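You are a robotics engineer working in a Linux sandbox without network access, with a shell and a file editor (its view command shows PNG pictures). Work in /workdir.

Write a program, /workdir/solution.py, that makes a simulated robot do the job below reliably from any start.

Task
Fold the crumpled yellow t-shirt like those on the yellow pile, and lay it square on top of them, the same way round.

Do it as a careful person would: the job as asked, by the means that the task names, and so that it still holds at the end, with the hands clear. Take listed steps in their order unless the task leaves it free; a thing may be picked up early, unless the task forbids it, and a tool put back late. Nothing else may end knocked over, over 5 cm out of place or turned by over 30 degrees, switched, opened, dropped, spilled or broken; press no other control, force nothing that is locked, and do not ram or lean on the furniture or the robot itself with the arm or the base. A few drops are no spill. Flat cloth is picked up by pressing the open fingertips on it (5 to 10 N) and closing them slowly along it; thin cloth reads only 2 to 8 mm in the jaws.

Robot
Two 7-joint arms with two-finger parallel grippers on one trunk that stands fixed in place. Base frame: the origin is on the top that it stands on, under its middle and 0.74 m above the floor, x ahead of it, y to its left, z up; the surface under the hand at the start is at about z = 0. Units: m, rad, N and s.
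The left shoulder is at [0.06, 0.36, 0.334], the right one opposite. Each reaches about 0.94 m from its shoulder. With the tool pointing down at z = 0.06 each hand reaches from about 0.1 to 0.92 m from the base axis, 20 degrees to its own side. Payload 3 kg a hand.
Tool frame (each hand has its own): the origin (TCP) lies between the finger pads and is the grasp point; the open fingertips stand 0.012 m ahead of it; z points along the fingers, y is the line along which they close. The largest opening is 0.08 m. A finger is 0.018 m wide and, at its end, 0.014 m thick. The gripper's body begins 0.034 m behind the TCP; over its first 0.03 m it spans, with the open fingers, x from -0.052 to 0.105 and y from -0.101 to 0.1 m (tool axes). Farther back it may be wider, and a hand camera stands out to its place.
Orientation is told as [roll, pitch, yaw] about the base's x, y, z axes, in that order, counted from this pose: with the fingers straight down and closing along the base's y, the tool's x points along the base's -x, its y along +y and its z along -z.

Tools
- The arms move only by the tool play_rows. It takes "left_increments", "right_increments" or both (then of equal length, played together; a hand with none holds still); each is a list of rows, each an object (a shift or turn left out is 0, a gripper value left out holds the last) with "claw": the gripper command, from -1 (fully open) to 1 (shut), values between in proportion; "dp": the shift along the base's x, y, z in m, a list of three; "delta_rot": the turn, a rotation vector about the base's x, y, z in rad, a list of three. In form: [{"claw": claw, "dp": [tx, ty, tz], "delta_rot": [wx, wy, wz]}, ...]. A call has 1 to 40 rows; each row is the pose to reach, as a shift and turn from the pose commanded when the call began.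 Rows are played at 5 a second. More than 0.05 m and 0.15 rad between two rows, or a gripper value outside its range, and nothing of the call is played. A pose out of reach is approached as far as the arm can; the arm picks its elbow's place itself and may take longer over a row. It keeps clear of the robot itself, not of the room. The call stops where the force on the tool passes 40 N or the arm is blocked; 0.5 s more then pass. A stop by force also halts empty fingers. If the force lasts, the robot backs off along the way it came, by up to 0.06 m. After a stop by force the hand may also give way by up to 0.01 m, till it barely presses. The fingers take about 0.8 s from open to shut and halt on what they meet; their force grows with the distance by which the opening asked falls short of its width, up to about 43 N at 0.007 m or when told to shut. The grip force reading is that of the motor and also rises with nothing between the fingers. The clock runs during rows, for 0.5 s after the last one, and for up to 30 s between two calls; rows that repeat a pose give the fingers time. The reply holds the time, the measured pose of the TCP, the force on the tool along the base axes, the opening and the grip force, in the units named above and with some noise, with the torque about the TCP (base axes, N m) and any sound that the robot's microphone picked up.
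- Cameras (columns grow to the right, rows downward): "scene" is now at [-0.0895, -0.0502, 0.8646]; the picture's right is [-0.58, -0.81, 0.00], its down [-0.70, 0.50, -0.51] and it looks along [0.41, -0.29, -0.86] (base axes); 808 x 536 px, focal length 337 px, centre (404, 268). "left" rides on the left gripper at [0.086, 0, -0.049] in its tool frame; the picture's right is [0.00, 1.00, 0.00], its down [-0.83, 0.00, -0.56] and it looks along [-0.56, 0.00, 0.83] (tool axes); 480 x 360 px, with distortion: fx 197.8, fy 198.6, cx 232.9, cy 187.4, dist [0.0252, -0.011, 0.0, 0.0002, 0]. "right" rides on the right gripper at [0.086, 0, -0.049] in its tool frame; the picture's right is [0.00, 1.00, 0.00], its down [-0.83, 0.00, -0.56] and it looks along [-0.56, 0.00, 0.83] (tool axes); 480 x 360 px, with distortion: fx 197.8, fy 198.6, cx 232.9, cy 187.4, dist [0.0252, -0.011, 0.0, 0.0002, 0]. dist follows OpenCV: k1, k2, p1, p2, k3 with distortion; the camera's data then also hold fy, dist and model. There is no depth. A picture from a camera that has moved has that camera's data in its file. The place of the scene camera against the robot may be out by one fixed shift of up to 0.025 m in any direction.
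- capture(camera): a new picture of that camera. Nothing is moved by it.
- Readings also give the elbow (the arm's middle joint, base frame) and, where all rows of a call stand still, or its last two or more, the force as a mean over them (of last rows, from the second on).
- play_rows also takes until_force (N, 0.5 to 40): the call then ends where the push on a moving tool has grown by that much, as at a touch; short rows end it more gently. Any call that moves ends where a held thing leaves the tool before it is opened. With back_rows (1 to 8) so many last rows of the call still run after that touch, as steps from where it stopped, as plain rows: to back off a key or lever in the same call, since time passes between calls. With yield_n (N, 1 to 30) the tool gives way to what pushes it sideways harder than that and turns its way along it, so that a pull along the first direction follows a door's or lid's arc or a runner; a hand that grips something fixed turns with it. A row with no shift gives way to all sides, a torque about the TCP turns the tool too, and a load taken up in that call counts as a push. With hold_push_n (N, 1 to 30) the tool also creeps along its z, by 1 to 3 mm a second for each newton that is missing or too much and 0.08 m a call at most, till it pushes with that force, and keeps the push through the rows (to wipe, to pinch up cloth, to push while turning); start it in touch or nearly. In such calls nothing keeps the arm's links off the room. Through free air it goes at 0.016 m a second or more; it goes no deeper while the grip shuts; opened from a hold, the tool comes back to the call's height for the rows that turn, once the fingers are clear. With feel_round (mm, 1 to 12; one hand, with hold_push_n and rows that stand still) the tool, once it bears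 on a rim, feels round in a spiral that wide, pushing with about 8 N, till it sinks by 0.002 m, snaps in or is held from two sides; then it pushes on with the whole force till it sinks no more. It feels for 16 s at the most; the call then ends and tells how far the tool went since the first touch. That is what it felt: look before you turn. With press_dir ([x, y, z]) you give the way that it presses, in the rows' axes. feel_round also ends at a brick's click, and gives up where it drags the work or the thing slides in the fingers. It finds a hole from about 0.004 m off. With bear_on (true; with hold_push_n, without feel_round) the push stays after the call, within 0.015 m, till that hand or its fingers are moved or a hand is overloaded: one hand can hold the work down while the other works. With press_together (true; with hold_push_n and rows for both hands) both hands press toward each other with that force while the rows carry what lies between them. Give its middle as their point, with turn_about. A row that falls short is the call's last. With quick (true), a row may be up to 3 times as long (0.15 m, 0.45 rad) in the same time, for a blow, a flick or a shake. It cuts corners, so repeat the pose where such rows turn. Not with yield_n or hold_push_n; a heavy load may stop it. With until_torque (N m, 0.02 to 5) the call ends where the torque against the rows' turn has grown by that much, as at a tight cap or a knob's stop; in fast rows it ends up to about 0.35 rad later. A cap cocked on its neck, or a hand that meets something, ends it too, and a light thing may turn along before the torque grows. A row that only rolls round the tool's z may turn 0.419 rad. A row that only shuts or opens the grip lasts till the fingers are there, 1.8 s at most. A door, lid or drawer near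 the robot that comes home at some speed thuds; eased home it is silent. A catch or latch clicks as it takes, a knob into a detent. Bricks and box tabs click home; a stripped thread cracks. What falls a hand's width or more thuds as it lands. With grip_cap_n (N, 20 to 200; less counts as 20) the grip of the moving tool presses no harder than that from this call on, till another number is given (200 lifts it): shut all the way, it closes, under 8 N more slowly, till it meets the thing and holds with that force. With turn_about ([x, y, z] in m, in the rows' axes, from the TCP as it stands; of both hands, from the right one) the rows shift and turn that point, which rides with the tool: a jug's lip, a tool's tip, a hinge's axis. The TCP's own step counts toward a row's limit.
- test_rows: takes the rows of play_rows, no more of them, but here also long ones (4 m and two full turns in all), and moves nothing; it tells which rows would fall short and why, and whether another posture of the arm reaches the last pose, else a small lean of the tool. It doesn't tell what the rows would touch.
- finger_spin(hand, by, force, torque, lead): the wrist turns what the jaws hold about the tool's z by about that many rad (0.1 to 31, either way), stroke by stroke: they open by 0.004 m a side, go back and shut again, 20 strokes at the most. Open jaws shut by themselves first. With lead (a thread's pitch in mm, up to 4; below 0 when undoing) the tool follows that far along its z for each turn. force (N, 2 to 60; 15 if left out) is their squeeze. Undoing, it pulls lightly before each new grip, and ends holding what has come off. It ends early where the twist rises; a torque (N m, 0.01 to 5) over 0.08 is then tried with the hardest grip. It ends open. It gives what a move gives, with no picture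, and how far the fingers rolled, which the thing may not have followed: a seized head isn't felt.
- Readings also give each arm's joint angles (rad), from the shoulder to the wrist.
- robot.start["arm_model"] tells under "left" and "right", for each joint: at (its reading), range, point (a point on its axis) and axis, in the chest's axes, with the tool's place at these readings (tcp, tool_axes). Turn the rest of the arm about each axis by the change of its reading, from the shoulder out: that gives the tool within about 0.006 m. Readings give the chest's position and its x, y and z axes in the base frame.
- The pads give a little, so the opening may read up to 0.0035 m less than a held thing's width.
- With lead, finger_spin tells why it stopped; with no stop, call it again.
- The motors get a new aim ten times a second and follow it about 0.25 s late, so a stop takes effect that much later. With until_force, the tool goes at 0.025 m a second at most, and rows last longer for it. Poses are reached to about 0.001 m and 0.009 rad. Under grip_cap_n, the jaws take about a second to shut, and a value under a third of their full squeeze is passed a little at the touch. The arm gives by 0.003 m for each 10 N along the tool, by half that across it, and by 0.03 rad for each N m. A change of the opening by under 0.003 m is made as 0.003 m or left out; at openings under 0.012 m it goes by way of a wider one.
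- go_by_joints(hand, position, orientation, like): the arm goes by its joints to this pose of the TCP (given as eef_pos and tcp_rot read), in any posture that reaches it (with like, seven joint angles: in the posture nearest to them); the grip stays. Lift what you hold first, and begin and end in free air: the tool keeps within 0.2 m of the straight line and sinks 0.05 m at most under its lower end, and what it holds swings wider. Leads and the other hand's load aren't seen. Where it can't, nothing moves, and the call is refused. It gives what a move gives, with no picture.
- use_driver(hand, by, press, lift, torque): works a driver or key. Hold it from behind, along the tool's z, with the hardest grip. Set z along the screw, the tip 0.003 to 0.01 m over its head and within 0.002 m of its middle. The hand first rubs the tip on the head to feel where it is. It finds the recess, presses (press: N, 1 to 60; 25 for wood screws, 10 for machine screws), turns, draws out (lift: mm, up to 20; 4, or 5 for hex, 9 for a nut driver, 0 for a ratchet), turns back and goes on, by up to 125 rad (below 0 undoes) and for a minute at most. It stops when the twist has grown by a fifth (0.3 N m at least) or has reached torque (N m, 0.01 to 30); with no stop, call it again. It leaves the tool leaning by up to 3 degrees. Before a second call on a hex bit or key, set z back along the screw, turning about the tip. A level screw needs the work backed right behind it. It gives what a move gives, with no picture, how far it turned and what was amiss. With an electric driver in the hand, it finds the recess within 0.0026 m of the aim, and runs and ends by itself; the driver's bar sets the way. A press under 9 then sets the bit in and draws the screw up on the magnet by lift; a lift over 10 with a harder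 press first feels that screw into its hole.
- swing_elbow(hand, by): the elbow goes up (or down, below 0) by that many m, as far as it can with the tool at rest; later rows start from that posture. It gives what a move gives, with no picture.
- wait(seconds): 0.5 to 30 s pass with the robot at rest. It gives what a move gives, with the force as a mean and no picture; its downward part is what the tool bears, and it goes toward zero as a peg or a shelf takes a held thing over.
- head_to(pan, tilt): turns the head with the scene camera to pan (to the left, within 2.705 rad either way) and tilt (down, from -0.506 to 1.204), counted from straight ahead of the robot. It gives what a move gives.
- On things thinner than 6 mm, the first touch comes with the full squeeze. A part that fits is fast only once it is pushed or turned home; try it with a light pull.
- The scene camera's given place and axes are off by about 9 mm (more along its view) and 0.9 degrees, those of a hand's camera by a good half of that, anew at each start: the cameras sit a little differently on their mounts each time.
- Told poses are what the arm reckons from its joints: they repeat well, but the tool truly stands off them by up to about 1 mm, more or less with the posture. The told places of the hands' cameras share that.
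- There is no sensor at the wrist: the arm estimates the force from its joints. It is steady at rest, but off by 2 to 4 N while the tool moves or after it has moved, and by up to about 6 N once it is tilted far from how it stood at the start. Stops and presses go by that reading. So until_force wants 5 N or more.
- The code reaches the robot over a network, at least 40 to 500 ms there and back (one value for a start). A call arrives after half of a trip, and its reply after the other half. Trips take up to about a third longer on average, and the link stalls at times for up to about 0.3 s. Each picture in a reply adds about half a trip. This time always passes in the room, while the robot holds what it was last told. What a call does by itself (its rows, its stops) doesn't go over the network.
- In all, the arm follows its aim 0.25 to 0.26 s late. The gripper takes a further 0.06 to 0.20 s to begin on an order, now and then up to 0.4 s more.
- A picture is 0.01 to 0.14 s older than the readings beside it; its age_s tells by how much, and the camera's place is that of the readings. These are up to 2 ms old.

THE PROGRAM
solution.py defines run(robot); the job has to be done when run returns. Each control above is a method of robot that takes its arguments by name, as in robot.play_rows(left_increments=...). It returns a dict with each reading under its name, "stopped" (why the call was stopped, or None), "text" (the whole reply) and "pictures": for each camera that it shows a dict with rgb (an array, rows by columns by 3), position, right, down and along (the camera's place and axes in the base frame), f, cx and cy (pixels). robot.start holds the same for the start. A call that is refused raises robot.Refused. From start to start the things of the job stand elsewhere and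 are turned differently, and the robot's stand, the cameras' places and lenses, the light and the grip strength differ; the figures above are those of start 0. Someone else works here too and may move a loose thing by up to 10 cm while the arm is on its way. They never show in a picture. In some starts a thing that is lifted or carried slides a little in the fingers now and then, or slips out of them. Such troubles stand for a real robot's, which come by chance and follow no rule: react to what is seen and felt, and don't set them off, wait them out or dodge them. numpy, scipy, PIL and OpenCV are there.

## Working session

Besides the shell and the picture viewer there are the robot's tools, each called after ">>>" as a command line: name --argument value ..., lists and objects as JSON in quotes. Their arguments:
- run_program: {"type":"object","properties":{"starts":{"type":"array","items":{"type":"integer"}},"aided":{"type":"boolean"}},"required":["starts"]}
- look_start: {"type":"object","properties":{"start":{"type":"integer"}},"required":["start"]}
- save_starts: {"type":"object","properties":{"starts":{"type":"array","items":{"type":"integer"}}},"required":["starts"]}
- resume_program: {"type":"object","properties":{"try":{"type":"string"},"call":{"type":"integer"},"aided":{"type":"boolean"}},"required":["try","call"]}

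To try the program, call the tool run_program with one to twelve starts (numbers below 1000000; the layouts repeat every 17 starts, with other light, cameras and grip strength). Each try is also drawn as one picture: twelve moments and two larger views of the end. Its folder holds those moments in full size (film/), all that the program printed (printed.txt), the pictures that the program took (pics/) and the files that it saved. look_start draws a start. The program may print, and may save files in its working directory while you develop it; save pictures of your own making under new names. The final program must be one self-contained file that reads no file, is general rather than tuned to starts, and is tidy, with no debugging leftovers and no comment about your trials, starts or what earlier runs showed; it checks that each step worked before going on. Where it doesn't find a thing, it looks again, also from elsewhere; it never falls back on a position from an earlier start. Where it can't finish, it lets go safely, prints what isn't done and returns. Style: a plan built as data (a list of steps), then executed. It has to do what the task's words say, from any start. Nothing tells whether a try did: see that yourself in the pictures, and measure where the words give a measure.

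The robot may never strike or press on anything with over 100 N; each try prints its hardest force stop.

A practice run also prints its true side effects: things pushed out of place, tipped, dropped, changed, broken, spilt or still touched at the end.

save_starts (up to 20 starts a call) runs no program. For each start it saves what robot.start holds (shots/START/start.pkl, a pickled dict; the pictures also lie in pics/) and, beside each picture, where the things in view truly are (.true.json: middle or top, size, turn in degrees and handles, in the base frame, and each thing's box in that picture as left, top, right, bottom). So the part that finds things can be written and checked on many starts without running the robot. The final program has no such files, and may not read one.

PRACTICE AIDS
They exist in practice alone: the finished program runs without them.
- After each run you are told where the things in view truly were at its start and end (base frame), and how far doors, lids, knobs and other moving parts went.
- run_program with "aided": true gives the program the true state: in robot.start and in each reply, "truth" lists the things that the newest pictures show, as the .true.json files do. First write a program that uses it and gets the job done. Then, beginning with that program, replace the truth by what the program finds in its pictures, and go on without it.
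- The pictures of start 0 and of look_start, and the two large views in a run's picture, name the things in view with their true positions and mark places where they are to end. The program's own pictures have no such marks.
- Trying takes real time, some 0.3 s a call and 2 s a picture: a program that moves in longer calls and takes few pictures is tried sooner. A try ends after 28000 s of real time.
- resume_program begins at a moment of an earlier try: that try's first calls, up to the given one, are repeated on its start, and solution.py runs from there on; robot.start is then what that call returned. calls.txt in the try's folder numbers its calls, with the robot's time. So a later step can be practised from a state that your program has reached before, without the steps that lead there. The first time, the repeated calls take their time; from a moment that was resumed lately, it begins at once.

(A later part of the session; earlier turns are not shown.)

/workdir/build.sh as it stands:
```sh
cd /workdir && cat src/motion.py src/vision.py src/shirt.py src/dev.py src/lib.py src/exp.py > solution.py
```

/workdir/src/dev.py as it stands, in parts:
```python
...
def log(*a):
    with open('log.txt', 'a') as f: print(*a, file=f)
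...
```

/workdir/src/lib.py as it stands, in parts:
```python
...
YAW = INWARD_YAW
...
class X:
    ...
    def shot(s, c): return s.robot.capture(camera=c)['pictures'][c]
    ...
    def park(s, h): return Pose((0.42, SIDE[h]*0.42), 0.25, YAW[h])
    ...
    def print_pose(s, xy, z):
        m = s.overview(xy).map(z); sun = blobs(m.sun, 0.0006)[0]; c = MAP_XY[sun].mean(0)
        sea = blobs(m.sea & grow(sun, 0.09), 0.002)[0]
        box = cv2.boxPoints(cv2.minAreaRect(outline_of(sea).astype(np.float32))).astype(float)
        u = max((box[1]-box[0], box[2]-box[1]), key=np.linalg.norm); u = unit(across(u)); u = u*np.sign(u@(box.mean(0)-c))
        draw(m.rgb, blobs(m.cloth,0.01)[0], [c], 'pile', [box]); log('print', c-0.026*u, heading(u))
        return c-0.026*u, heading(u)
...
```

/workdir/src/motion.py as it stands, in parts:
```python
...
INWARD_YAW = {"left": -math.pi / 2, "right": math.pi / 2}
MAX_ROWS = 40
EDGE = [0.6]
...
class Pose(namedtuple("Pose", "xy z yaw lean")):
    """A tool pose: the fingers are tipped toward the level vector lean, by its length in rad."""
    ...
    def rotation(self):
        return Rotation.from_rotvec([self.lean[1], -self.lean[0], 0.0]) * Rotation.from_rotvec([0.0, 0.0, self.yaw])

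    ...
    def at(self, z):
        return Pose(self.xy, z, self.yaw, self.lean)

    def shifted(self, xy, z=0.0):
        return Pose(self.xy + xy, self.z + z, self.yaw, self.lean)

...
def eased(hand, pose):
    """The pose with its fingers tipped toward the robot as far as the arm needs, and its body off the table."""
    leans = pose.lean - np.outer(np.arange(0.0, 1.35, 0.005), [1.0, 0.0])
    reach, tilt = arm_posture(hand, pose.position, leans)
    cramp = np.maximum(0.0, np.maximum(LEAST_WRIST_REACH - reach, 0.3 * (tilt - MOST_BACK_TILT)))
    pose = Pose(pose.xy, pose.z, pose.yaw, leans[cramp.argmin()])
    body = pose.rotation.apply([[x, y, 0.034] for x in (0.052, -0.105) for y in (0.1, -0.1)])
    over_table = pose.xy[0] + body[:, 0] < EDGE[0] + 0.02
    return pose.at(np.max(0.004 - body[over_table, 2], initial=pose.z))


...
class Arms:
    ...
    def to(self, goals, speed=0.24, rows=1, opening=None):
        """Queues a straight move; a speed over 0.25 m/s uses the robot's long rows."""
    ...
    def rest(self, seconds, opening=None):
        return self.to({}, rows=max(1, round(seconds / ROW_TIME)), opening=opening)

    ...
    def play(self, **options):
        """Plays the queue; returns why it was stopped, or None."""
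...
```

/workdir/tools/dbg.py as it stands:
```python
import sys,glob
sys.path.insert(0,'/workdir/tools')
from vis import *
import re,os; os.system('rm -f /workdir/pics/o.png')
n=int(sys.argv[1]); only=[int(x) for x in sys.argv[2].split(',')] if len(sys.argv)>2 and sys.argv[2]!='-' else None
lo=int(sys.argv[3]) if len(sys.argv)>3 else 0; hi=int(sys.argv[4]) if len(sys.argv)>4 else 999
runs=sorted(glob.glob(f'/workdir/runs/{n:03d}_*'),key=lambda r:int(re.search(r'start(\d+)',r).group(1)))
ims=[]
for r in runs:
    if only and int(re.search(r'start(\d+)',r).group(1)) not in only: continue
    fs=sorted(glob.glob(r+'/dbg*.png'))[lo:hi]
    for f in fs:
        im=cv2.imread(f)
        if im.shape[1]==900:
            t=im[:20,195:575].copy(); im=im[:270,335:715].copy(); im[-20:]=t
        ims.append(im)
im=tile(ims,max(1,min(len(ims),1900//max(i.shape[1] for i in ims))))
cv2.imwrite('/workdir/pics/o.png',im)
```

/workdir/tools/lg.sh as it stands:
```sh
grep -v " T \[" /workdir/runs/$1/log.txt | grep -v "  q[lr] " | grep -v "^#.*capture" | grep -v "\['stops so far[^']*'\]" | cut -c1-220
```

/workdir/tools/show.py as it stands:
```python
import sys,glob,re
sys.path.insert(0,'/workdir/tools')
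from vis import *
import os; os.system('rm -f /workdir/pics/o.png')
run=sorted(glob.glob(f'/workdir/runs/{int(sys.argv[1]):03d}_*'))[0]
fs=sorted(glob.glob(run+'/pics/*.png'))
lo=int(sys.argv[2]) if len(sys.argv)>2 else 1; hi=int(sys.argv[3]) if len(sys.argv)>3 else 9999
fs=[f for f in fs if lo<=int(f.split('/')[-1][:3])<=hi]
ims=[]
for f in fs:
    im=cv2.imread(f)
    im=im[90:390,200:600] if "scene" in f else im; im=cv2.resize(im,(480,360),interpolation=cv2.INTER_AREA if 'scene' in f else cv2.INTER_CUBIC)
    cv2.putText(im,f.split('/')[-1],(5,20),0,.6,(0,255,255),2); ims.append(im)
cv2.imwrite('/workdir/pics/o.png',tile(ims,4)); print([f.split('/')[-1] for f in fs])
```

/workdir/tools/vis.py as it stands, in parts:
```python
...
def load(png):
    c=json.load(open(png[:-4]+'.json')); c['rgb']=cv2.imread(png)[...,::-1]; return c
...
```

View /workdir/pics/o.png

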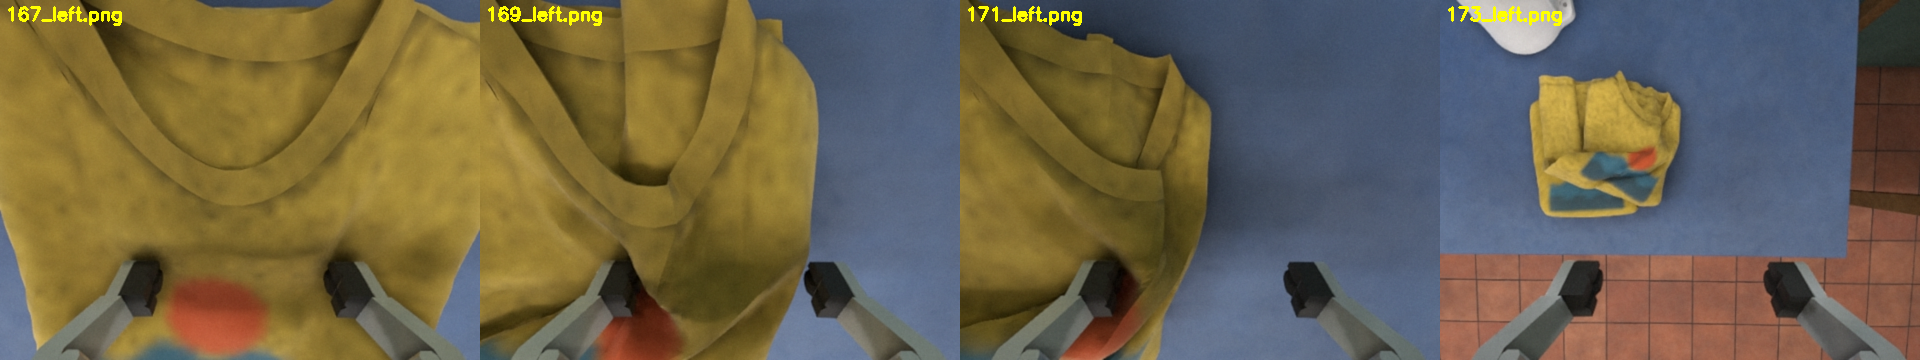

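```bash
cd /workdir; python3 - <<'EOF'
s=open('src/motion.py').read()
s=s.replace("pose.rotation.apply([[x, y, 0.034] for x in (0.052, -0.105) for y in (0.1, -0.1)])","pose.rotation.apply(BODY)")
s=s.replace("MAX_ROWS = 40","BODY = np.array([[x, side * y, 0.034] for x, y in ((0.035, 0.1), (-0.035, 0.1), (0.052, 0.04), (-0.105, 0.04)) for side in (1, -1)])\nMAX_ROWS = 40")
open('src/motion.py','w').write(s)
EOF
cat > src/exp.py <<'EOF'

def run(robot):
    x = X(robot, '011_start16'); a = x.a; h = 'left'
    c = np.array([0.308, 0.488]); lean = (-0.1, 0.4)
    P = lambda y, z=0.0175: Pose((c[0], y), z, YAW[h], lean)
    a.to({h: P(c[1]-0.15, 0.15), 'right': x.park('right')}, speed=0.5, opening={h: 0.0}).to({h: P(c[1]-0.14)}, speed=0.15).to({h: P(c[1]-0.118)}, speed=0.06).rest(0.2).play(); x.shot(h)
    for k in range(4):
        for _ in range(3):
            if not a.to({h: P(c[1]-0.106+0.04*(k+1))}, speed=0.02+0.005*k).play(): break
        x.shot(h)
        log([(t['centre'], t['yaw']) for t in x.robot.truth if 'own_corners' not in t])
    a.to({h: a.goal[h].shifted((0,-0.03),0.01)}, speed=0.15).to({h: a.goal[h].at(0.13)}, speed=0.2)
    x.print_pose(c+[0,0.16], 0.06)
EOF
sh build.sh
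```

```text
(no output)
```

>>> resume_program --try "034_start16" --call 129 --aided true

```text
start 16: the program ran to its end; ended at 208 s after 12 calls; force stops 0; side effects: none; picture: runs/036_start16/film.png
truly, at the start (base frame, m): yellow t-shirt middle [0.262, 0.241, 0.026], its own corners (two of the hem, then the upper outer ends) [[0.245, 0.25, 0.001], [0.271, 0.188, 0.001], [0.288, 0.149, 0.005], [0.207, 0.323, 0.001]], the middle of its top edge [0.247, 0.127, 0.001], 24% lying open; folded yellow t-shirt middle [0.305, 0.655, 0.031], turned 91.0 degrees; folded yellow t-shirt middle [0.295, 0.651, 0.01], turned 89.0 degrees
truly, at the end (base frame, m): yellow t-shirt middle [0.303, 0.641, 0.052], its own corners (two of the hem, then the upper outer ends) [[0.187, 0.609, 0.04], [0.197, 0.696, 0.054], [0.269, 0.611, 0.049], [0.3, 0.69, 0.055]], the middle of its top edge [0.197, 0.64, 0.048], 28% lying open; folded yellow t-shirt middle [0.313, 0.642, 0.031], turned 91.0 degrees; folded yellow t-shirt middle [0.299, 0.647, 0.01], turned 89.0 degrees
```

```bash
cd /workdir; sh tools/lg.sh 036_start16; grep " ql " runs/036_start16/log.txt | tail -8; python3 tools/show.py 36 1
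```

```text
#1 play_rows  real 3 clock 194.5 
      l [0.308, 0.37, 0.0178] [-0.253, 0.393, -1.618] F[-1.8, -0.2, 1.4] w0.0 g19.2
      r [0.4203, -0.4198, 0.2498] [-0.001, -0.005, 1.571] F[-0.8, -1.4, -0.5] w0.0695 g0.2
#3 play_rows  real 20 clock 198.0 
      l [0.3086, 0.4224, 0.018] [-0.281, 0.391, -1.628] F[-0.3, 0.8, 1.0] w0.0 g19.4
[([0.317, 0.522, 0.031], 91.0), ([0.302, 0.527, 0.01], 90.0)]
#5 play_rows  real 35 clock 200.4 
      l [0.3081, 0.4626, 0.018] [-0.271, 0.389, -1.625] F[-1.5, 0.5, 2.7] w0.0 g18.9
[([0.316, 0.562, 0.031], 91.0), ([0.301, 0.567, 0.01], 90.0)]
#7 play_rows  real 51 clock 202.5 
      l [0.3083, 0.5023, 0.0176] [-0.23, 0.389, -1.611] F[-1.9, -1.5, 0.5] w0.0 g19.3
[([0.315, 0.602, 0.031], 92.0), ([0.3, 0.607, 0.01], 90.0)]
#9 play_rows  real 67 clock 204.4 
      l [0.3086, 0.5425, 0.0179] [-0.128, 0.391, -1.592] F[-0.1, -2.1, 3.3] w0.0 g19.1
[([0.313, 0.642, 0.031], 91.0), ([0.299, 0.647, 0.01], 89.0)]
#11 play_rows  real 76 clock 208.0 
      l [0.4082, 0.6479, 0.3] [-0.002, 0.548, 0.003] F[-0.4, 0.0, -0.8] w0.0 g19.1
print [0.30460457 0.63567321] -0.11065759370290408
        ql [0.192, 0.232, -0.154, 2.88, -0.885, 0.456, -0.651]
        ql [0.11, 0.243, -0.257, 2.868, -0.991, 0.443, -0.735]
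        ql [0.051, 0.257, -0.347, 2.852, -1.115, 0.407, -0.756]
        ql [0.044, 0.29, -0.487, 2.822, -1.271, 0.328, -0.735]
        ql [-0.009, 0.342, -0.599, 2.756, -1.63, 0.206, -0.517]
        ql [-0.082, 0.031, -0.49, 2.093, -0.271, 1.499, -0.485]
['165_left.png', '167_left.png', '170_left.png', '172_left.png', '174_left.png', '176_left.png']
```

View /workdir/pics/o.png

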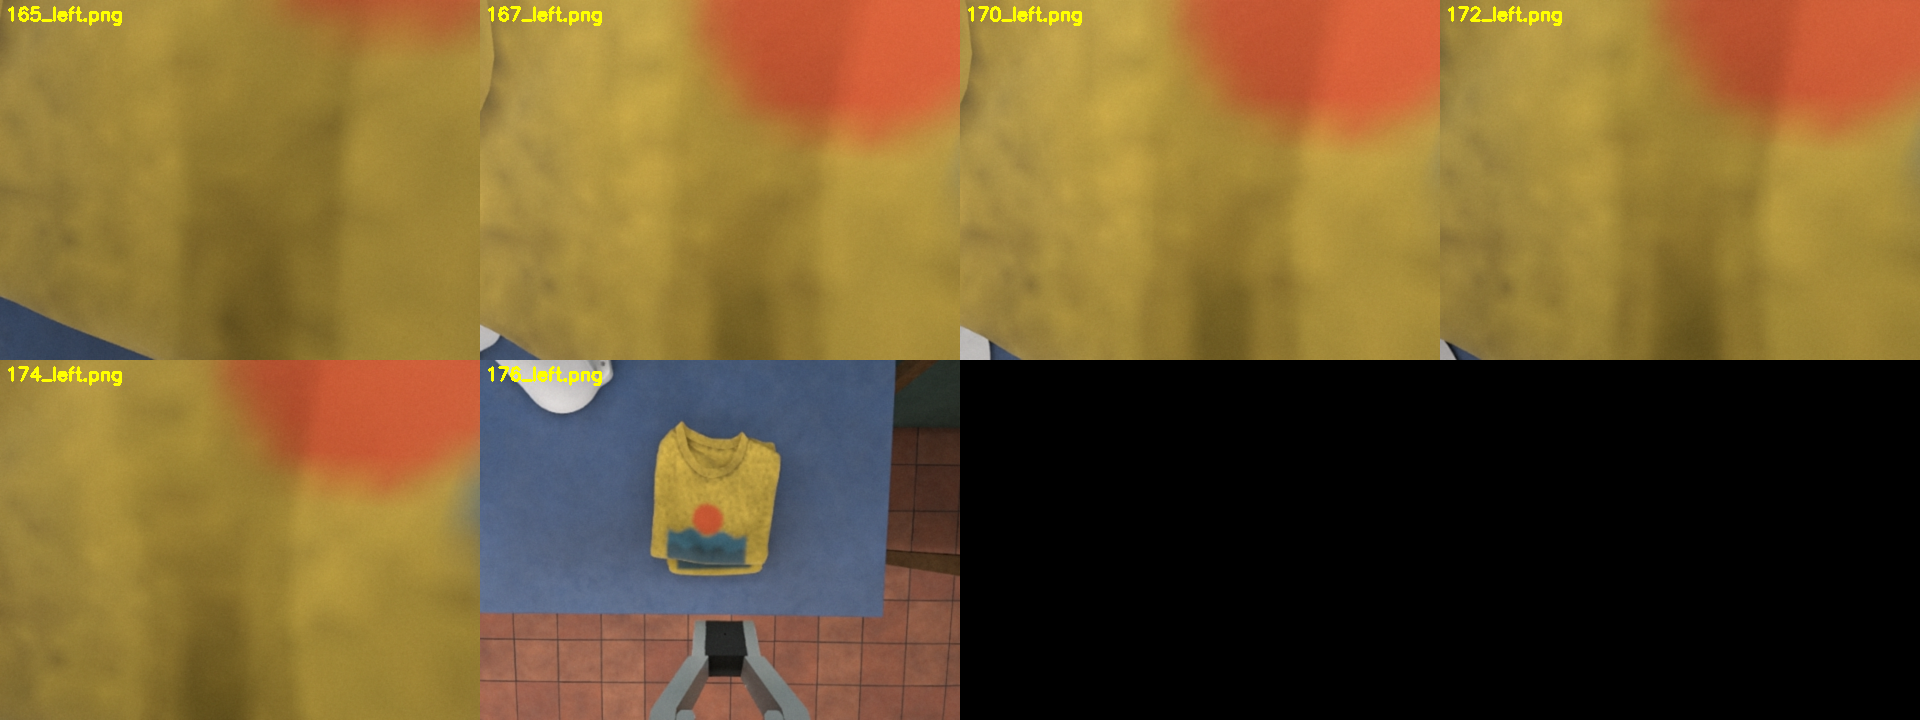

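```bash
cd /workdir; python3 - <<'EOF'
import json,glob,pickle,numpy as np
for n in range(17):
    things={}
    for f in glob.glob(f'shots/{n}/pics/*.true.json')+glob.glob(f'shots/{n}/*.true.json'):
        d=json.load(open(f)); d=d if isinstance(d,list) else d.get('things',d)
        for t in d: things[(t['name'],tuple(t['centre']))]=t
    s=pickle.load(open(f'shots/{n}/start.pkl','rb'))
    print(n,[(k[0][:8],k[1],v.get('yaw'),v.get('size') if 'own_corners' in v else '') for k,v in things.items()], s['left_eef_pos'], s['right_eef_pos'])
EOF
ls runs | tr '\n' ' '
```

```text
0 [('yellow t', (0.245, -0.162, 0.026), None, None)] [0.6432, -0.0252, 0.2732] [0.3734, -0.5078, 0.3274]
1 [('yellow t', (0.228, -0.074, 0.026), None, None)] [0.5755, 0.1573, 0.3537] [0.5075, -0.3187, 0.3641]
2 [('yellow t', (0.286, 0.19, 0.026), None, None), ('folded y', (0.305, 0.605, 0.031), 91.0, ''), ('folded y', (0.295, 0.601, 0.01), 89.0, '')] [0.3802, 0.5538, 0.2839] [0.5989, 0.1046, 0.2689]
3 [('yellow t', (0.182, 0.085, 0.026), None, None), ('folded y', (0.305, 0.505, 0.031), 91.0, ''), ('folded y', (0.295, 0.501, 0.01), 89.0, '')] [0.4171, 0.5263, 0.3514] [0.6427, 0.0291, 0.2628]
4 [('yellow t', (0.218, -0.042, 0.026), None, None), ('folded y', (0.305, 0.355, 0.031), 91.0, '')] [0.5126, 0.1477, 0.357] [0.5533, -0.3921, 0.3091]
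5 [('yellow t', (0.249, 0.113, 0.026), None, None), ('folded y', (0.305, 0.455, 0.031), 91.0, ''), ('folded y', (0.295, 0.451, 0.01), 89.0, '')] [0.5197, 0.447, 0.2628] [0.6487, -0.1605, 0.3441]
6 [('yellow t', (0.211, 0.086, 0.026), None, None), ('folded y', (0.305, 0.505, 0.031), 91.0, ''), ('folded y', (0.295, 0.501, 0.01), 89.0, '')] [0.455, 0.4943, 0.3187] [0.6007, 0.0542, 0.2669]
7 [('yellow t', (0.228, 0.086, 0.026), None, None), ('folded y', (0.305, 0.455, 0.031), 91.0, ''), ('folded y', (0.295, 0.451, 0.01), 89.0, '')] [0.52, 0.4255, 0.3009] [0.557, -0.0569, 0.3083]
8 [('yellow t', (0.208, -0.048, 0.026), None, None), ('folded y', (0.305, 0.355, 0.031), 91.0, ''), ('folded y', (0.295, 0.351, 0.01), 89.0, '')] [0.5312, 0.1543, 0.2998] [0.4851, -0.3249, 0.2959]
9 [('yellow t', (0.285, -0.027, 0.026), None, None), ('folded y', (0.305, 0.355, 0.031), 91.0, '')] [0.6222, 0.2152, 0.3076] [0.513, -0.3794, 0.2827]
10 [('yellow t', (0.274, -0.002, 0.026), None, None)] [0.6789, 0.1559, 0.2763] [0.4634, -0.3056, 0.3276]
11 [('yellow t', (0.234, -0.103, 0.026), None, None)] [0.6616, 0.2188, 0.2775] [0.5597, -0.4133, 0.3334]
12 [('yellow t', (0.231, 0.118, 0.026), None, None), ('folded y', (0.305, 0.455, 0.031), 91.0, ''), ('folded y', (0.295, 0.451, 0.01), 89.0, '')] [0.5271, 0.37, 0.3412] [0.5757, -0.0389, 0.2874]
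13 [('yellow t', (0.19, 0.012, 0.026), None, None), ('folded y', (0.305, 0.355, 0.031), 91.0, ''), ('folded y', (0.295, 0.351, 0.01), 89.0, '')] [0.5909, 0.1987, 0.2848] [0.5265, -0.3212, 0.3152]
14 [('yellow t', (0.222, 0.037, 0.026), None, None), ('folded y', (0.305, 0.455, 0.031), 91.0, ''), ('folded y', (0.295, 0.451, 0.01), 89.0, '')] [0.5126, 0.4339, 0.3076] [0.6769, -0.1275, 0.3296]
15 [('yellow t', (0.214, 0.126, 0.026), None, None), ('folded y', (0.305, 0.555, 0.031), 91.0, ''), ('folded y', (0.295, 0.551, 0.01), 89.0, '')] [0.4268, 0.519, 0.3352] [0.6144, 0.061, 0.311]
16 [('yellow t', (0.262, 0.241, 0.026), None, None), ('folded y', (0.305, 0.655, 0.031), 91.0, ''), ('folded y', (0.295, 0.651, 0.01), 89.0, '')] [0.4357, 0.4648, 0.3651] [0.5972, 0.0491, 0.2886]
002_start1 003_start4 004_start4 005_start4 006_start0 006_start1 006_start10 006_start11 006_start12 006_start15 006_start16 006_start2 006_start4 006_start5 007_start10 007_start12 007_start16 007_start4 007_start5 007_start9 008_start0 008_start10 008_start16 008_start4 008_start5 008_start9 009_start16 010_start0 010_start10 010_start16 010_start4 010_start5 010_start9 011_start10 011_start16 011_start3 011_start4 011_start5 011_start9 012_start16 013_start16 014_start16 015_start9 016_start16 017_start16 018_start16 019_start16 020_start16 021_start16 022_start16 023_start16 024_start16 025_start16 026_start16 027_start16 028_start16 029_start16 030_start16 031_start16 032_start16 033_start16 034_start16 035_start16 036_start16 
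```

View /workdir/start0/pics/000_scene.png

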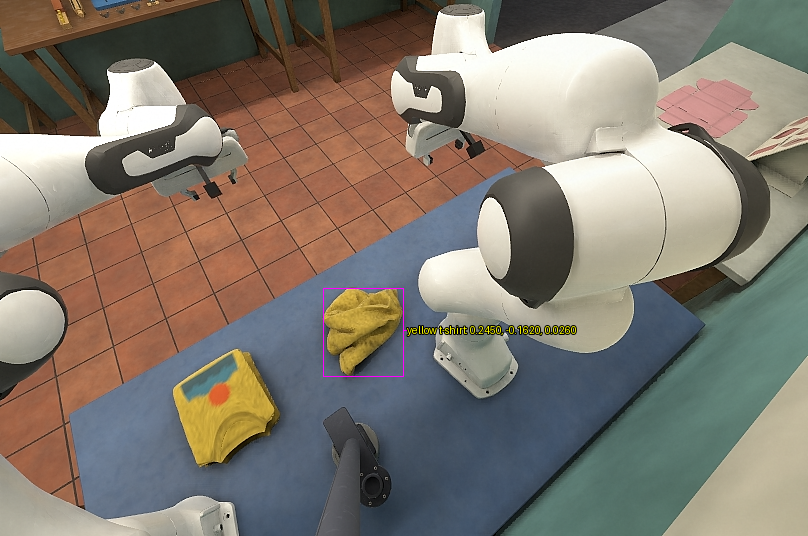

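```bash
cd /workdir; python3 tools/dbg.py 11; grep -h "^fit\|^pick" runs/011_start*/log.txt | cut -c1-200 | grep -v "^ " | head -60
```

```text
fit 0.008696983136811812 [[0.412, 0.002], [0.021, -0.034]] sun 0.00132 sea 0.0030759999999999997
pick (np.float64(-0.013001036339733901), array([[ 0.30210441,  0.18352512],
fit 0.0027128198480157197 [[0.422, 0.13], [0.109, -0.207]] sun 0.0 sea 0.0
pick None
fit 0.0031932246516784657 [[0.37, -0.142], [0.078, 0.198]] sun 0.000828 sea 0.0
pick None
fit 0.0049333894602737105 [[0.263, -0.334], [0.001, -0.041]] sun 0.0014919999999999998 sea 0.0043159999999999995
pick (np.float64(0.09001688685393643), array([[ 0.41807996,  0.13451194],
fit 0.004350674862810107 [[0.397, 0.09], [0.025, 0.072]] sun 0.0 sea 0.0
pick (np.float64(0.07905545319198465), array([[ 0.3866281 ,  0.1883563 ],
fit 0.0042250068817297265 [[0.4, 0.093], [0.027, 0.08]] sun 0.0 sea 0.002448
pick (np.float64(0.08511563864738955), array([[ 0.38911775,  0.18841698],
fit 0.003593886652448572 [[0.399, 0.123], [0.025, 0.011]] sun 0.001464 sea 0.0037519999999999997
pick (np.float64(0.06856892098459642), array([[ 0.41043583,  0.14196608],
fit 0.005102423959864508 [[0.401, 0.075], [0.028, 0.069]] sun 0.0 sea 0.0
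pick (np.float64(0.06870276283776346), array([[ 0.36884799,  0.19078615],
fit 0.005104168674076713 [[0.401, 0.091], [0.028, 0.078]] sun 0.0 sea 0.002456
pick (np.float64(0.09057163760075931), array([[ 0.38479163,  0.18740181],
fit 0.0030157413142514696 [[0.42, -0.013], [0.023, -0.043]] sun 0.0 sea 0.0
pick (np.float64(-0.010928272396011195), array([[ 0.26602576,  0.19115118],
fit 0.0024720455451279137 [[0.384, -0.149], [0.079, 0.202]] sun 0.0 sea 0.0
pick None
fit 0.004577402191687913 [[0.432, 0.105], [0.112, -0.227]] sun 0.001488 sea 0.004948
pick None
fit 0.00457525013654273 [[0.404, 0.121], [0.023, 0.003]] sun 0.001392 sea 0.003492
pick (np.float64(0.0530566232442867), array([[ 0.40671659,  0.13972786],
fit 0.006560592193196216 [[0.398, 0.085], [0.025, 0.081]] sun 0.0 sea 0.0
pick (np.float64(0.0747827402168176), array([[ 0.37944567,  0.19472523],
fit 0.003871125955010448 [[0.404, 0.11], [0.032, 0.09]] sun 0.0 sea 0.0029519999999999998
pick (np.float64(0.10696198134019687), array([[ 0.40376563,  0.17952647],
fit 0.005780486102762017 [[0.399, 0.126], [0.026, -0.01]] sun 0.001224 sea 0.004468
pick (np.float64(0.0743420686290254), array([[ 0.40790106,  0.1321564 ],
fit 0.005259823642104901 [[0.402, 0.086], [0.03, 0.049]] sun 0.0 sea 0.0
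pick (np.float64(0.06340951490136237), array([[ 0.37775157,  0.1753268 ],
fit 0.0036885465779980245 [[0.393, 0.097], [0.021, 0.066]] sun 0.0 sea 0.001388
pick (np.float64(0.08770437600968208), array([[ 0.38983609,  0.18570892],
```

View /workdir/pics/o.png

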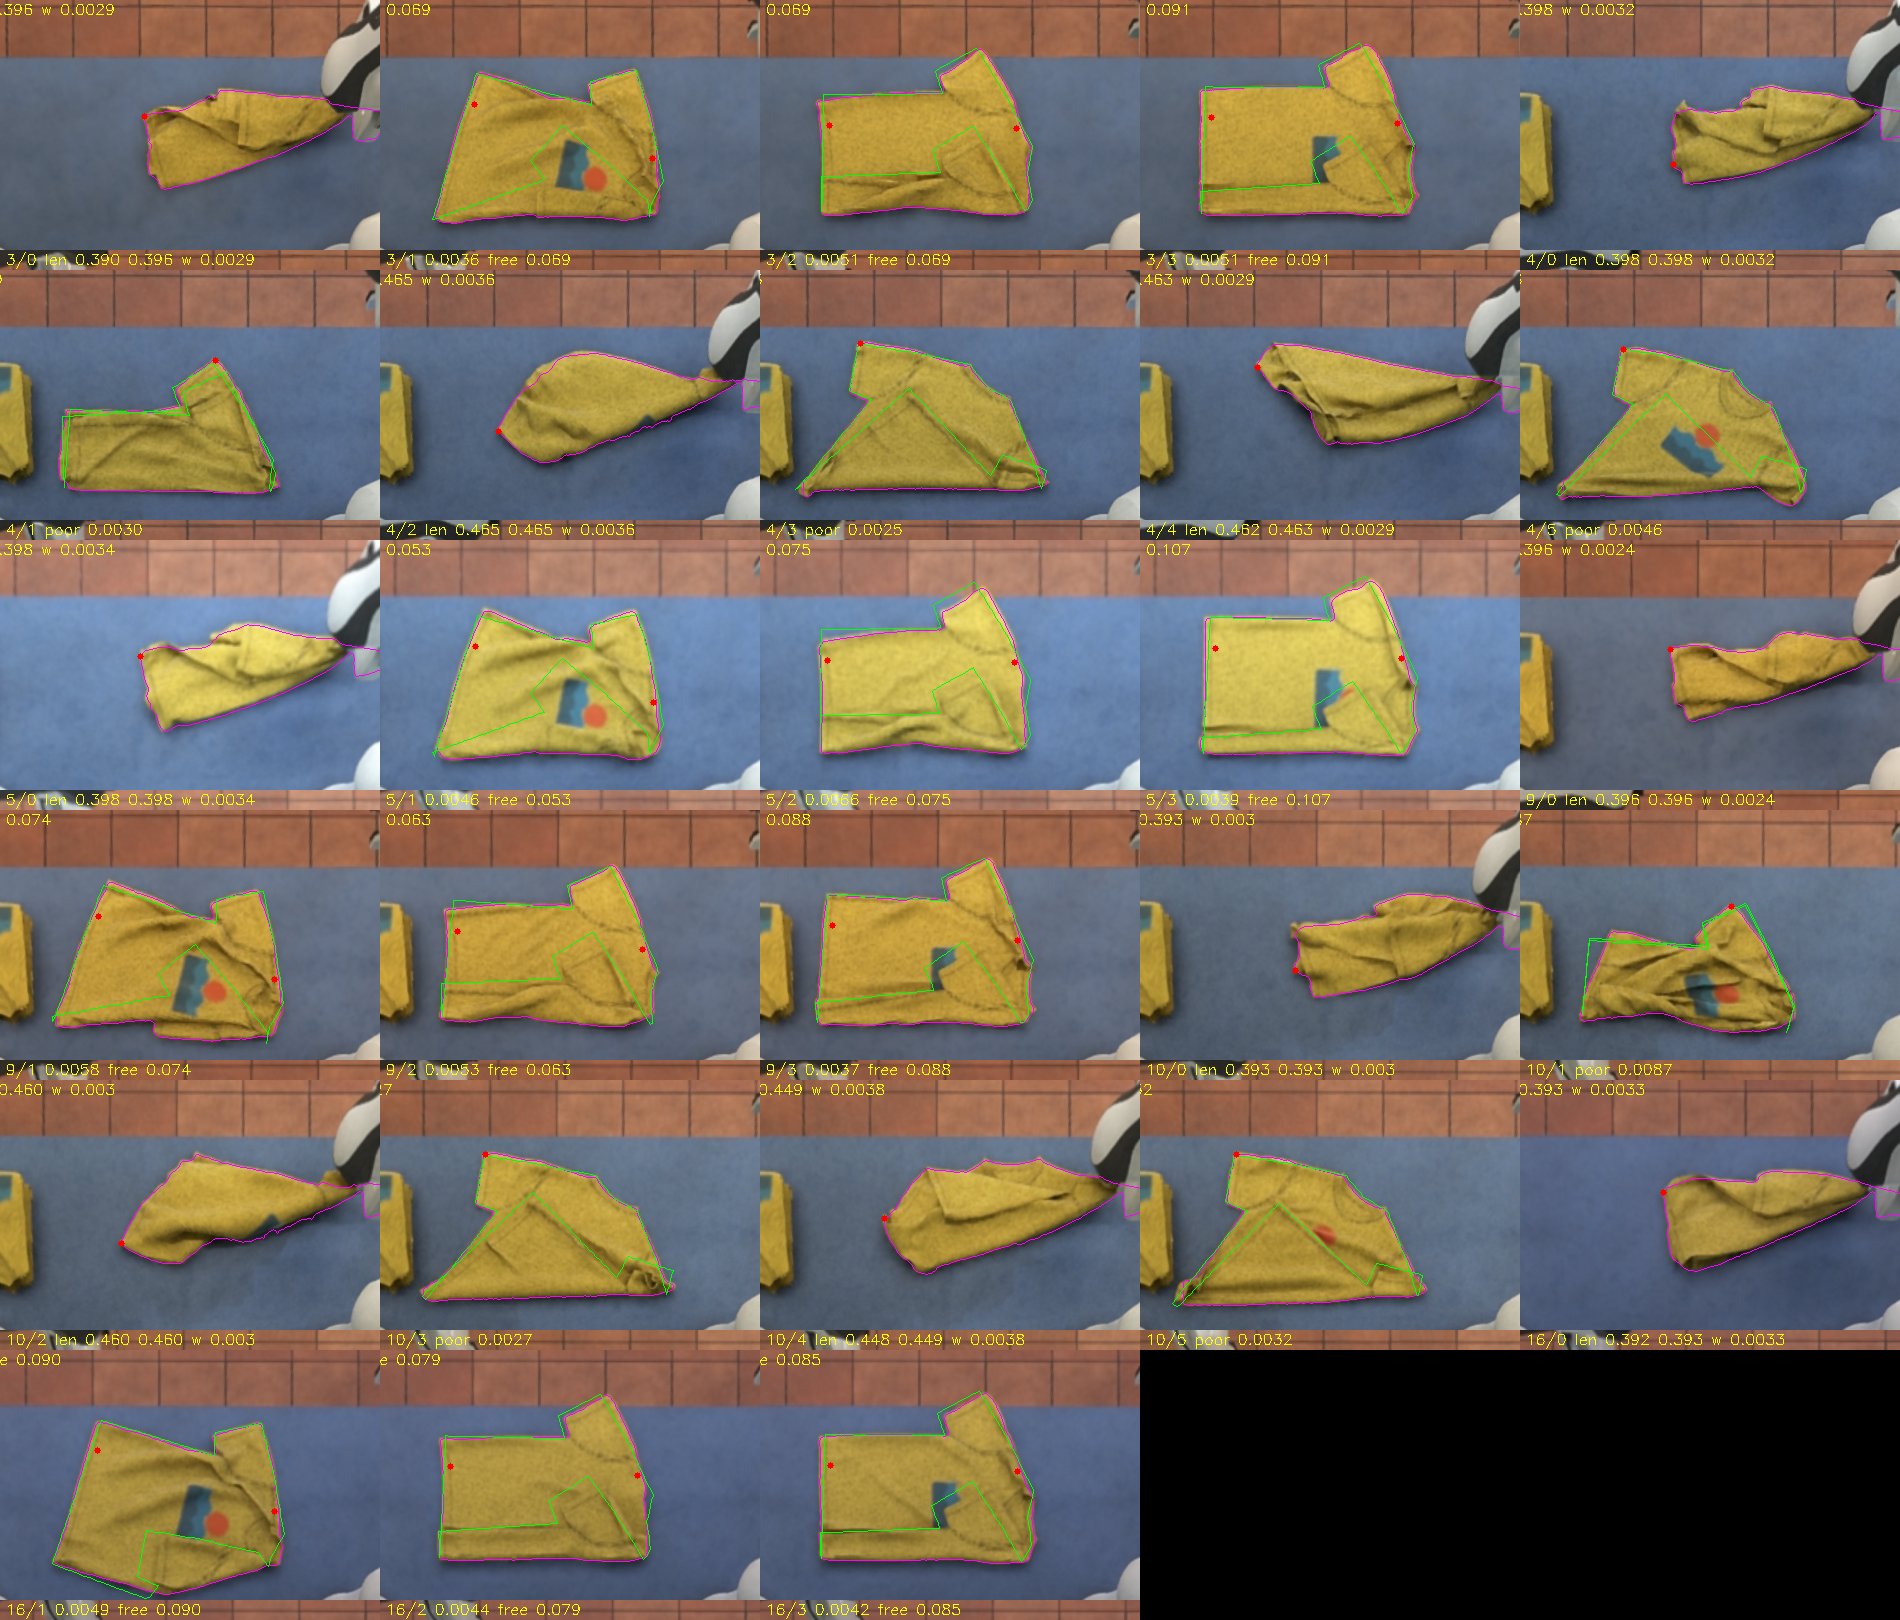

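```bash
cd /workdir && cat build.sh && wc -l src/* tools/* && cat src/motion.py
```

```text
cd /workdir && cat src/motion.py src/vision.py src/shirt.py src/dev.py src/lib.py src/exp.py > solution.py
   44 src/dev.py
   13 src/exp.py
   47 src/exp_two.py
  308 src/lib.py
  163 src/lib_old.py
  184 src/motion.py
   84 src/shirt.py
  176 src/vision.py
   18 tools/dbg.py
   35 tools/fake.py
   13 tools/kin.py
    1 tools/lg.sh
   24 tools/qdata.py
   14 tools/show.py
   15 tools/t_cal.py
   18 tools/t_fit.py
   31 tools/vis.py
   22 tools/zoom.py
 1210 total
import math
import time
from collections import namedtuple

import cv2
import numpy as np
from scipy import ndimage, optimize
from scipy.spatial.transform import Rotation

HANDS = ("left", "right")
OTHER = {"left": "right", "right": "left"}
SIDE = {"left": 1.0, "right": -1.0}


def unit(vector):
    vector = np.asarray(vector, float)
    return vector / max(np.linalg.norm(vector), 1e-9)


def heading(vector):
    return math.atan2(vector[1], vector[0])


def direction(angle):
    return np.array([math.cos(angle), math.sin(angle)])


def across(vector):
    """The vector turned a quarter turn to the left."""
    return np.array([-vector[1], vector[0]])


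def wrap(angle, middle=0.0, period=2 * math.pi):
    return middle + (angle - middle + period / 2) % period - period / 2


# ---------------------------------------------------------------- arms

SHOULDER = {"left": np.array([0.06, 0.36, 0.334]), "right": np.array([0.06, -0.36, 0.334])}
UPPER_ARM, FOREARM, ELBOW_OFFSET = 0.3266, 0.3928, 0.2554
WRIST_BACK, WRIST_ASIDE = 0.207, 0.088
LEAST_WRIST_REACH = 0.245       # nearer to its shoulder, the arm swings its elbow round
MOST_BACK_TILT = 0.55           # of the upper arm: a wall stands close behind the robot
INWARD_YAW = {"left": -math.pi / 2, "right": math.pi / 2}
BODY = np.array([[x, side * y, 0.034] for x, y in ((0.035, 0.1), (-0.035, 0.1), (0.052, 0.04), (-0.105, 0.04)) for side in (1, -1)])
MAX_ROWS = 40
EDGE = [0.6]
ROW_TIME = 0.2


class Pose(namedtuple("Pose", "xy z yaw lean")):
    """A tool pose: the fingers are tipped toward the level vector lean, by its length in rad."""

    def __new__(cls, xy, z, yaw, lean=(0.0, 0.0)):
        return super().__new__(cls, np.array(xy, float), float(z), float(yaw), np.array(lean, float))

    @property
    def position(self):
        return np.append(self.xy, self.z)

    @property
    def rotation(self):
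        return Rotation.from_rotvec([self.lean[1], -self.lean[0], 0.0]) * Rotation.from_rotvec([0.0, 0.0, self.yaw])

    @classmethod
    def of(cls, position, rotation, near_yaw):
        fingers = rotation.apply([0.0, 0.0, -1.0])
        lean = unit(fingers[:2]) * math.acos(np.clip(-fingers[2], -1, 1))
        yaw = (cls((0, 0), 0, 0, lean).rotation.inv() * rotation).as_rotvec()[2]
        return cls(position[:2], position[2], wrap(yaw, near_yaw), lean)

    def at(self, z):
        return Pose(self.xy, z, self.yaw, self.lean)

    def shifted(self, xy, z=0.0):
        return Pose(self.xy + xy, self.z + z, self.yaw, self.lean)

    def toward(self, goal, share):
        return Pose(*(here + share * (there - here) for here, there in zip(self, goal)))


def arm_posture(hand, position, leans):
    """The wrist's distance from the shoulder and the upper arm's backward tilt, for each lean of the tool."""
    angle = np.linalg.norm(leans, axis=1, keepdims=True)
    back = np.column_stack([-leans * np.sinc(angle / math.pi), np.cos(angle)])
    flange = position + WRIST_BACK * back - SHOULDER[hand]
    aside = np.array([0.0, 0.0, 0.3]) - flange
    aside -= back * (aside * back).sum(1, keepdims=True)
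    wrist = flange + WRIST_ASIDE * aside / np.linalg.norm(aside, axis=1, keepdims=True)
    reach = np.linalg.norm(wrist, axis=1)
    spread = np.arccos(np.clip((UPPER_ARM ** 2 + reach ** 2 - FOREARM ** 2) / (2 * UPPER_ARM * reach), -1, 1))
    return reach, spread + ELBOW_OFFSET - np.arccos(wrist[:, 2] / reach)


def eased(hand, pose):
    """The pose with its fingers tipped toward the robot as far as the arm needs, and its body off the table."""
    leans = pose.lean - np.outer(np.arange(0.0, 1.35, 0.005), [1.0, 0.0])
    reach, tilt = arm_posture(hand, pose.position, leans)
    cramp = np.maximum(0.0, np.maximum(LEAST_WRIST_REACH - reach, 0.3 * (tilt - MOST_BACK_TILT)))
    pose = Pose(pose.xy, pose.z, pose.yaw, leans[cramp.argmin()])
    body = pose.rotation.apply(BODY)
    over_table = pose.xy[0] + body[:, 0] < EDGE[0] + 0.02
    return pose.at(np.max(0.004 - body[over_table, 2], initial=pose.z))


def jaw_yaw(hand, closing):
    """The yaw at which the fingers close along a direction, with the camera away from the other hand."""
    return wrap(heading(closing) - math.pi / 2, 0.9 * INWARD_YAW[hand], math.pi)


class Arms:
    """Queues rows for both hands and plays them in as few calls as possible."""

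    def __init__(self, robot):
        self.robot = robot
        self.state = robot.start
        self.goal = {hand: self.measured(hand) for hand in HANDS}
        self.aim = dict(self.goal)
        self.queue = []

    def measured(self, hand):
        rotation = Rotation.from_euler("xyz", self.state[hand + "_tcp_rot"])
        return Pose.of(self.state[hand + "_eef_pos"], rotation, 0.7 * INWARD_YAW[hand])

    def width(self, hand):
        return self.state[hand + "_width"]

    def push(self, hand):
        return self.state[hand + "_ft_force"][2]

    def to(self, goals, speed=0.24, rows=1, opening=None):
        """Queues a straight move; a speed over 0.25 m/s uses the robot's long rows."""
        start, self.goal = self.goal, {**self.goal, **goals}

        def poses(share):
            return {hand: eased(hand, start[hand].toward(self.goal[hand], share)) if hand in goals else before[hand]
                    for hand in HANDS}

        before = self.queue[-1][0] if self.queue else self.aim
        step = speed * ROW_TIME
        shares = np.linspace(0.0, 1.0, 13)
        path = [before] + [poses(share) for share in shares[1:]]
        cost = np.cumsum([0.0] + [1e-6 + max(
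            max(np.linalg.norm(b[hand].position - a[hand].position) / step,
                (b[hand].rotation * a[hand].rotation.inv()).magnitude() / np.clip(2.2 * step, 0.1, 0.3))
            for hand in HANDS) for a, b in zip(path, path[1:])])
        rows = max(rows, math.ceil(cost[-1]))
        claws = {hand: float(np.clip(1.0 - gap / 0.04, -1.0, 1.0)) for hand, gap in (opening or {}).items()}
        for share in np.interp(np.arange(1, rows + 1) / rows * cost[-1], cost, shares):
            self.queue.append((poses(share), claws, speed > 0.25))
        return self

    def rest(self, seconds, opening=None):
        return self.to({}, rows=max(1, round(seconds / ROW_TIME)), opening=opening)

    def rows_for(self, hand, part):
        aim, rows = self.aim[hand], []
        for poses, claws, _ in part:
            rows.append({"dp": (poses[hand].position - aim.position).tolist(),
                         "delta_rot": (poses[hand].rotation * aim.rotation.inv()).as_rotvec().tolist()})
            if hand in claws:
                rows[-1]["claw"] = claws[hand]
        return rows if any("claw" in row or np.abs(row["dp"] + row["delta_rot"]).max() > 1e-6 for row in rows) else None

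    def play(self, **options):
        """Plays the queue; returns why it was stopped, or None."""
        queue, self.queue = self.queue, []
        for first in range(0, len(queue), MAX_ROWS):
            part = queue[first:first + MAX_ROWS]
            rows = {hand: self.rows_for(hand, part) for hand in HANDS}
            moving = [hand for hand in HANDS if rows[hand]]
            if not moving:
                self.state = self.robot.wait(seconds=max(0.5, ROW_TIME * len(part)))
                continue
            quick = {"quick": True} if any(row[2] for row in part) else {}
            self.state = self.robot.play_rows(**{hand + "_increments": rows[hand] for hand in moving}, **quick, **options)
            astray = [hand for hand in moving
                      if np.linalg.norm(part[-1][0][hand].position - self.measured(hand).position) > 0.015]
            if self.state["stopped"] or astray:
                self.aim.update({hand: self.measured(hand) for hand in moving})
                self.goal = dict(self.aim)
                return self.state["stopped"] or "the %s hand fell short" % astray[0]
            self.aim.update({hand: part[-1][0][hand] for hand in moving})
        return None
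```

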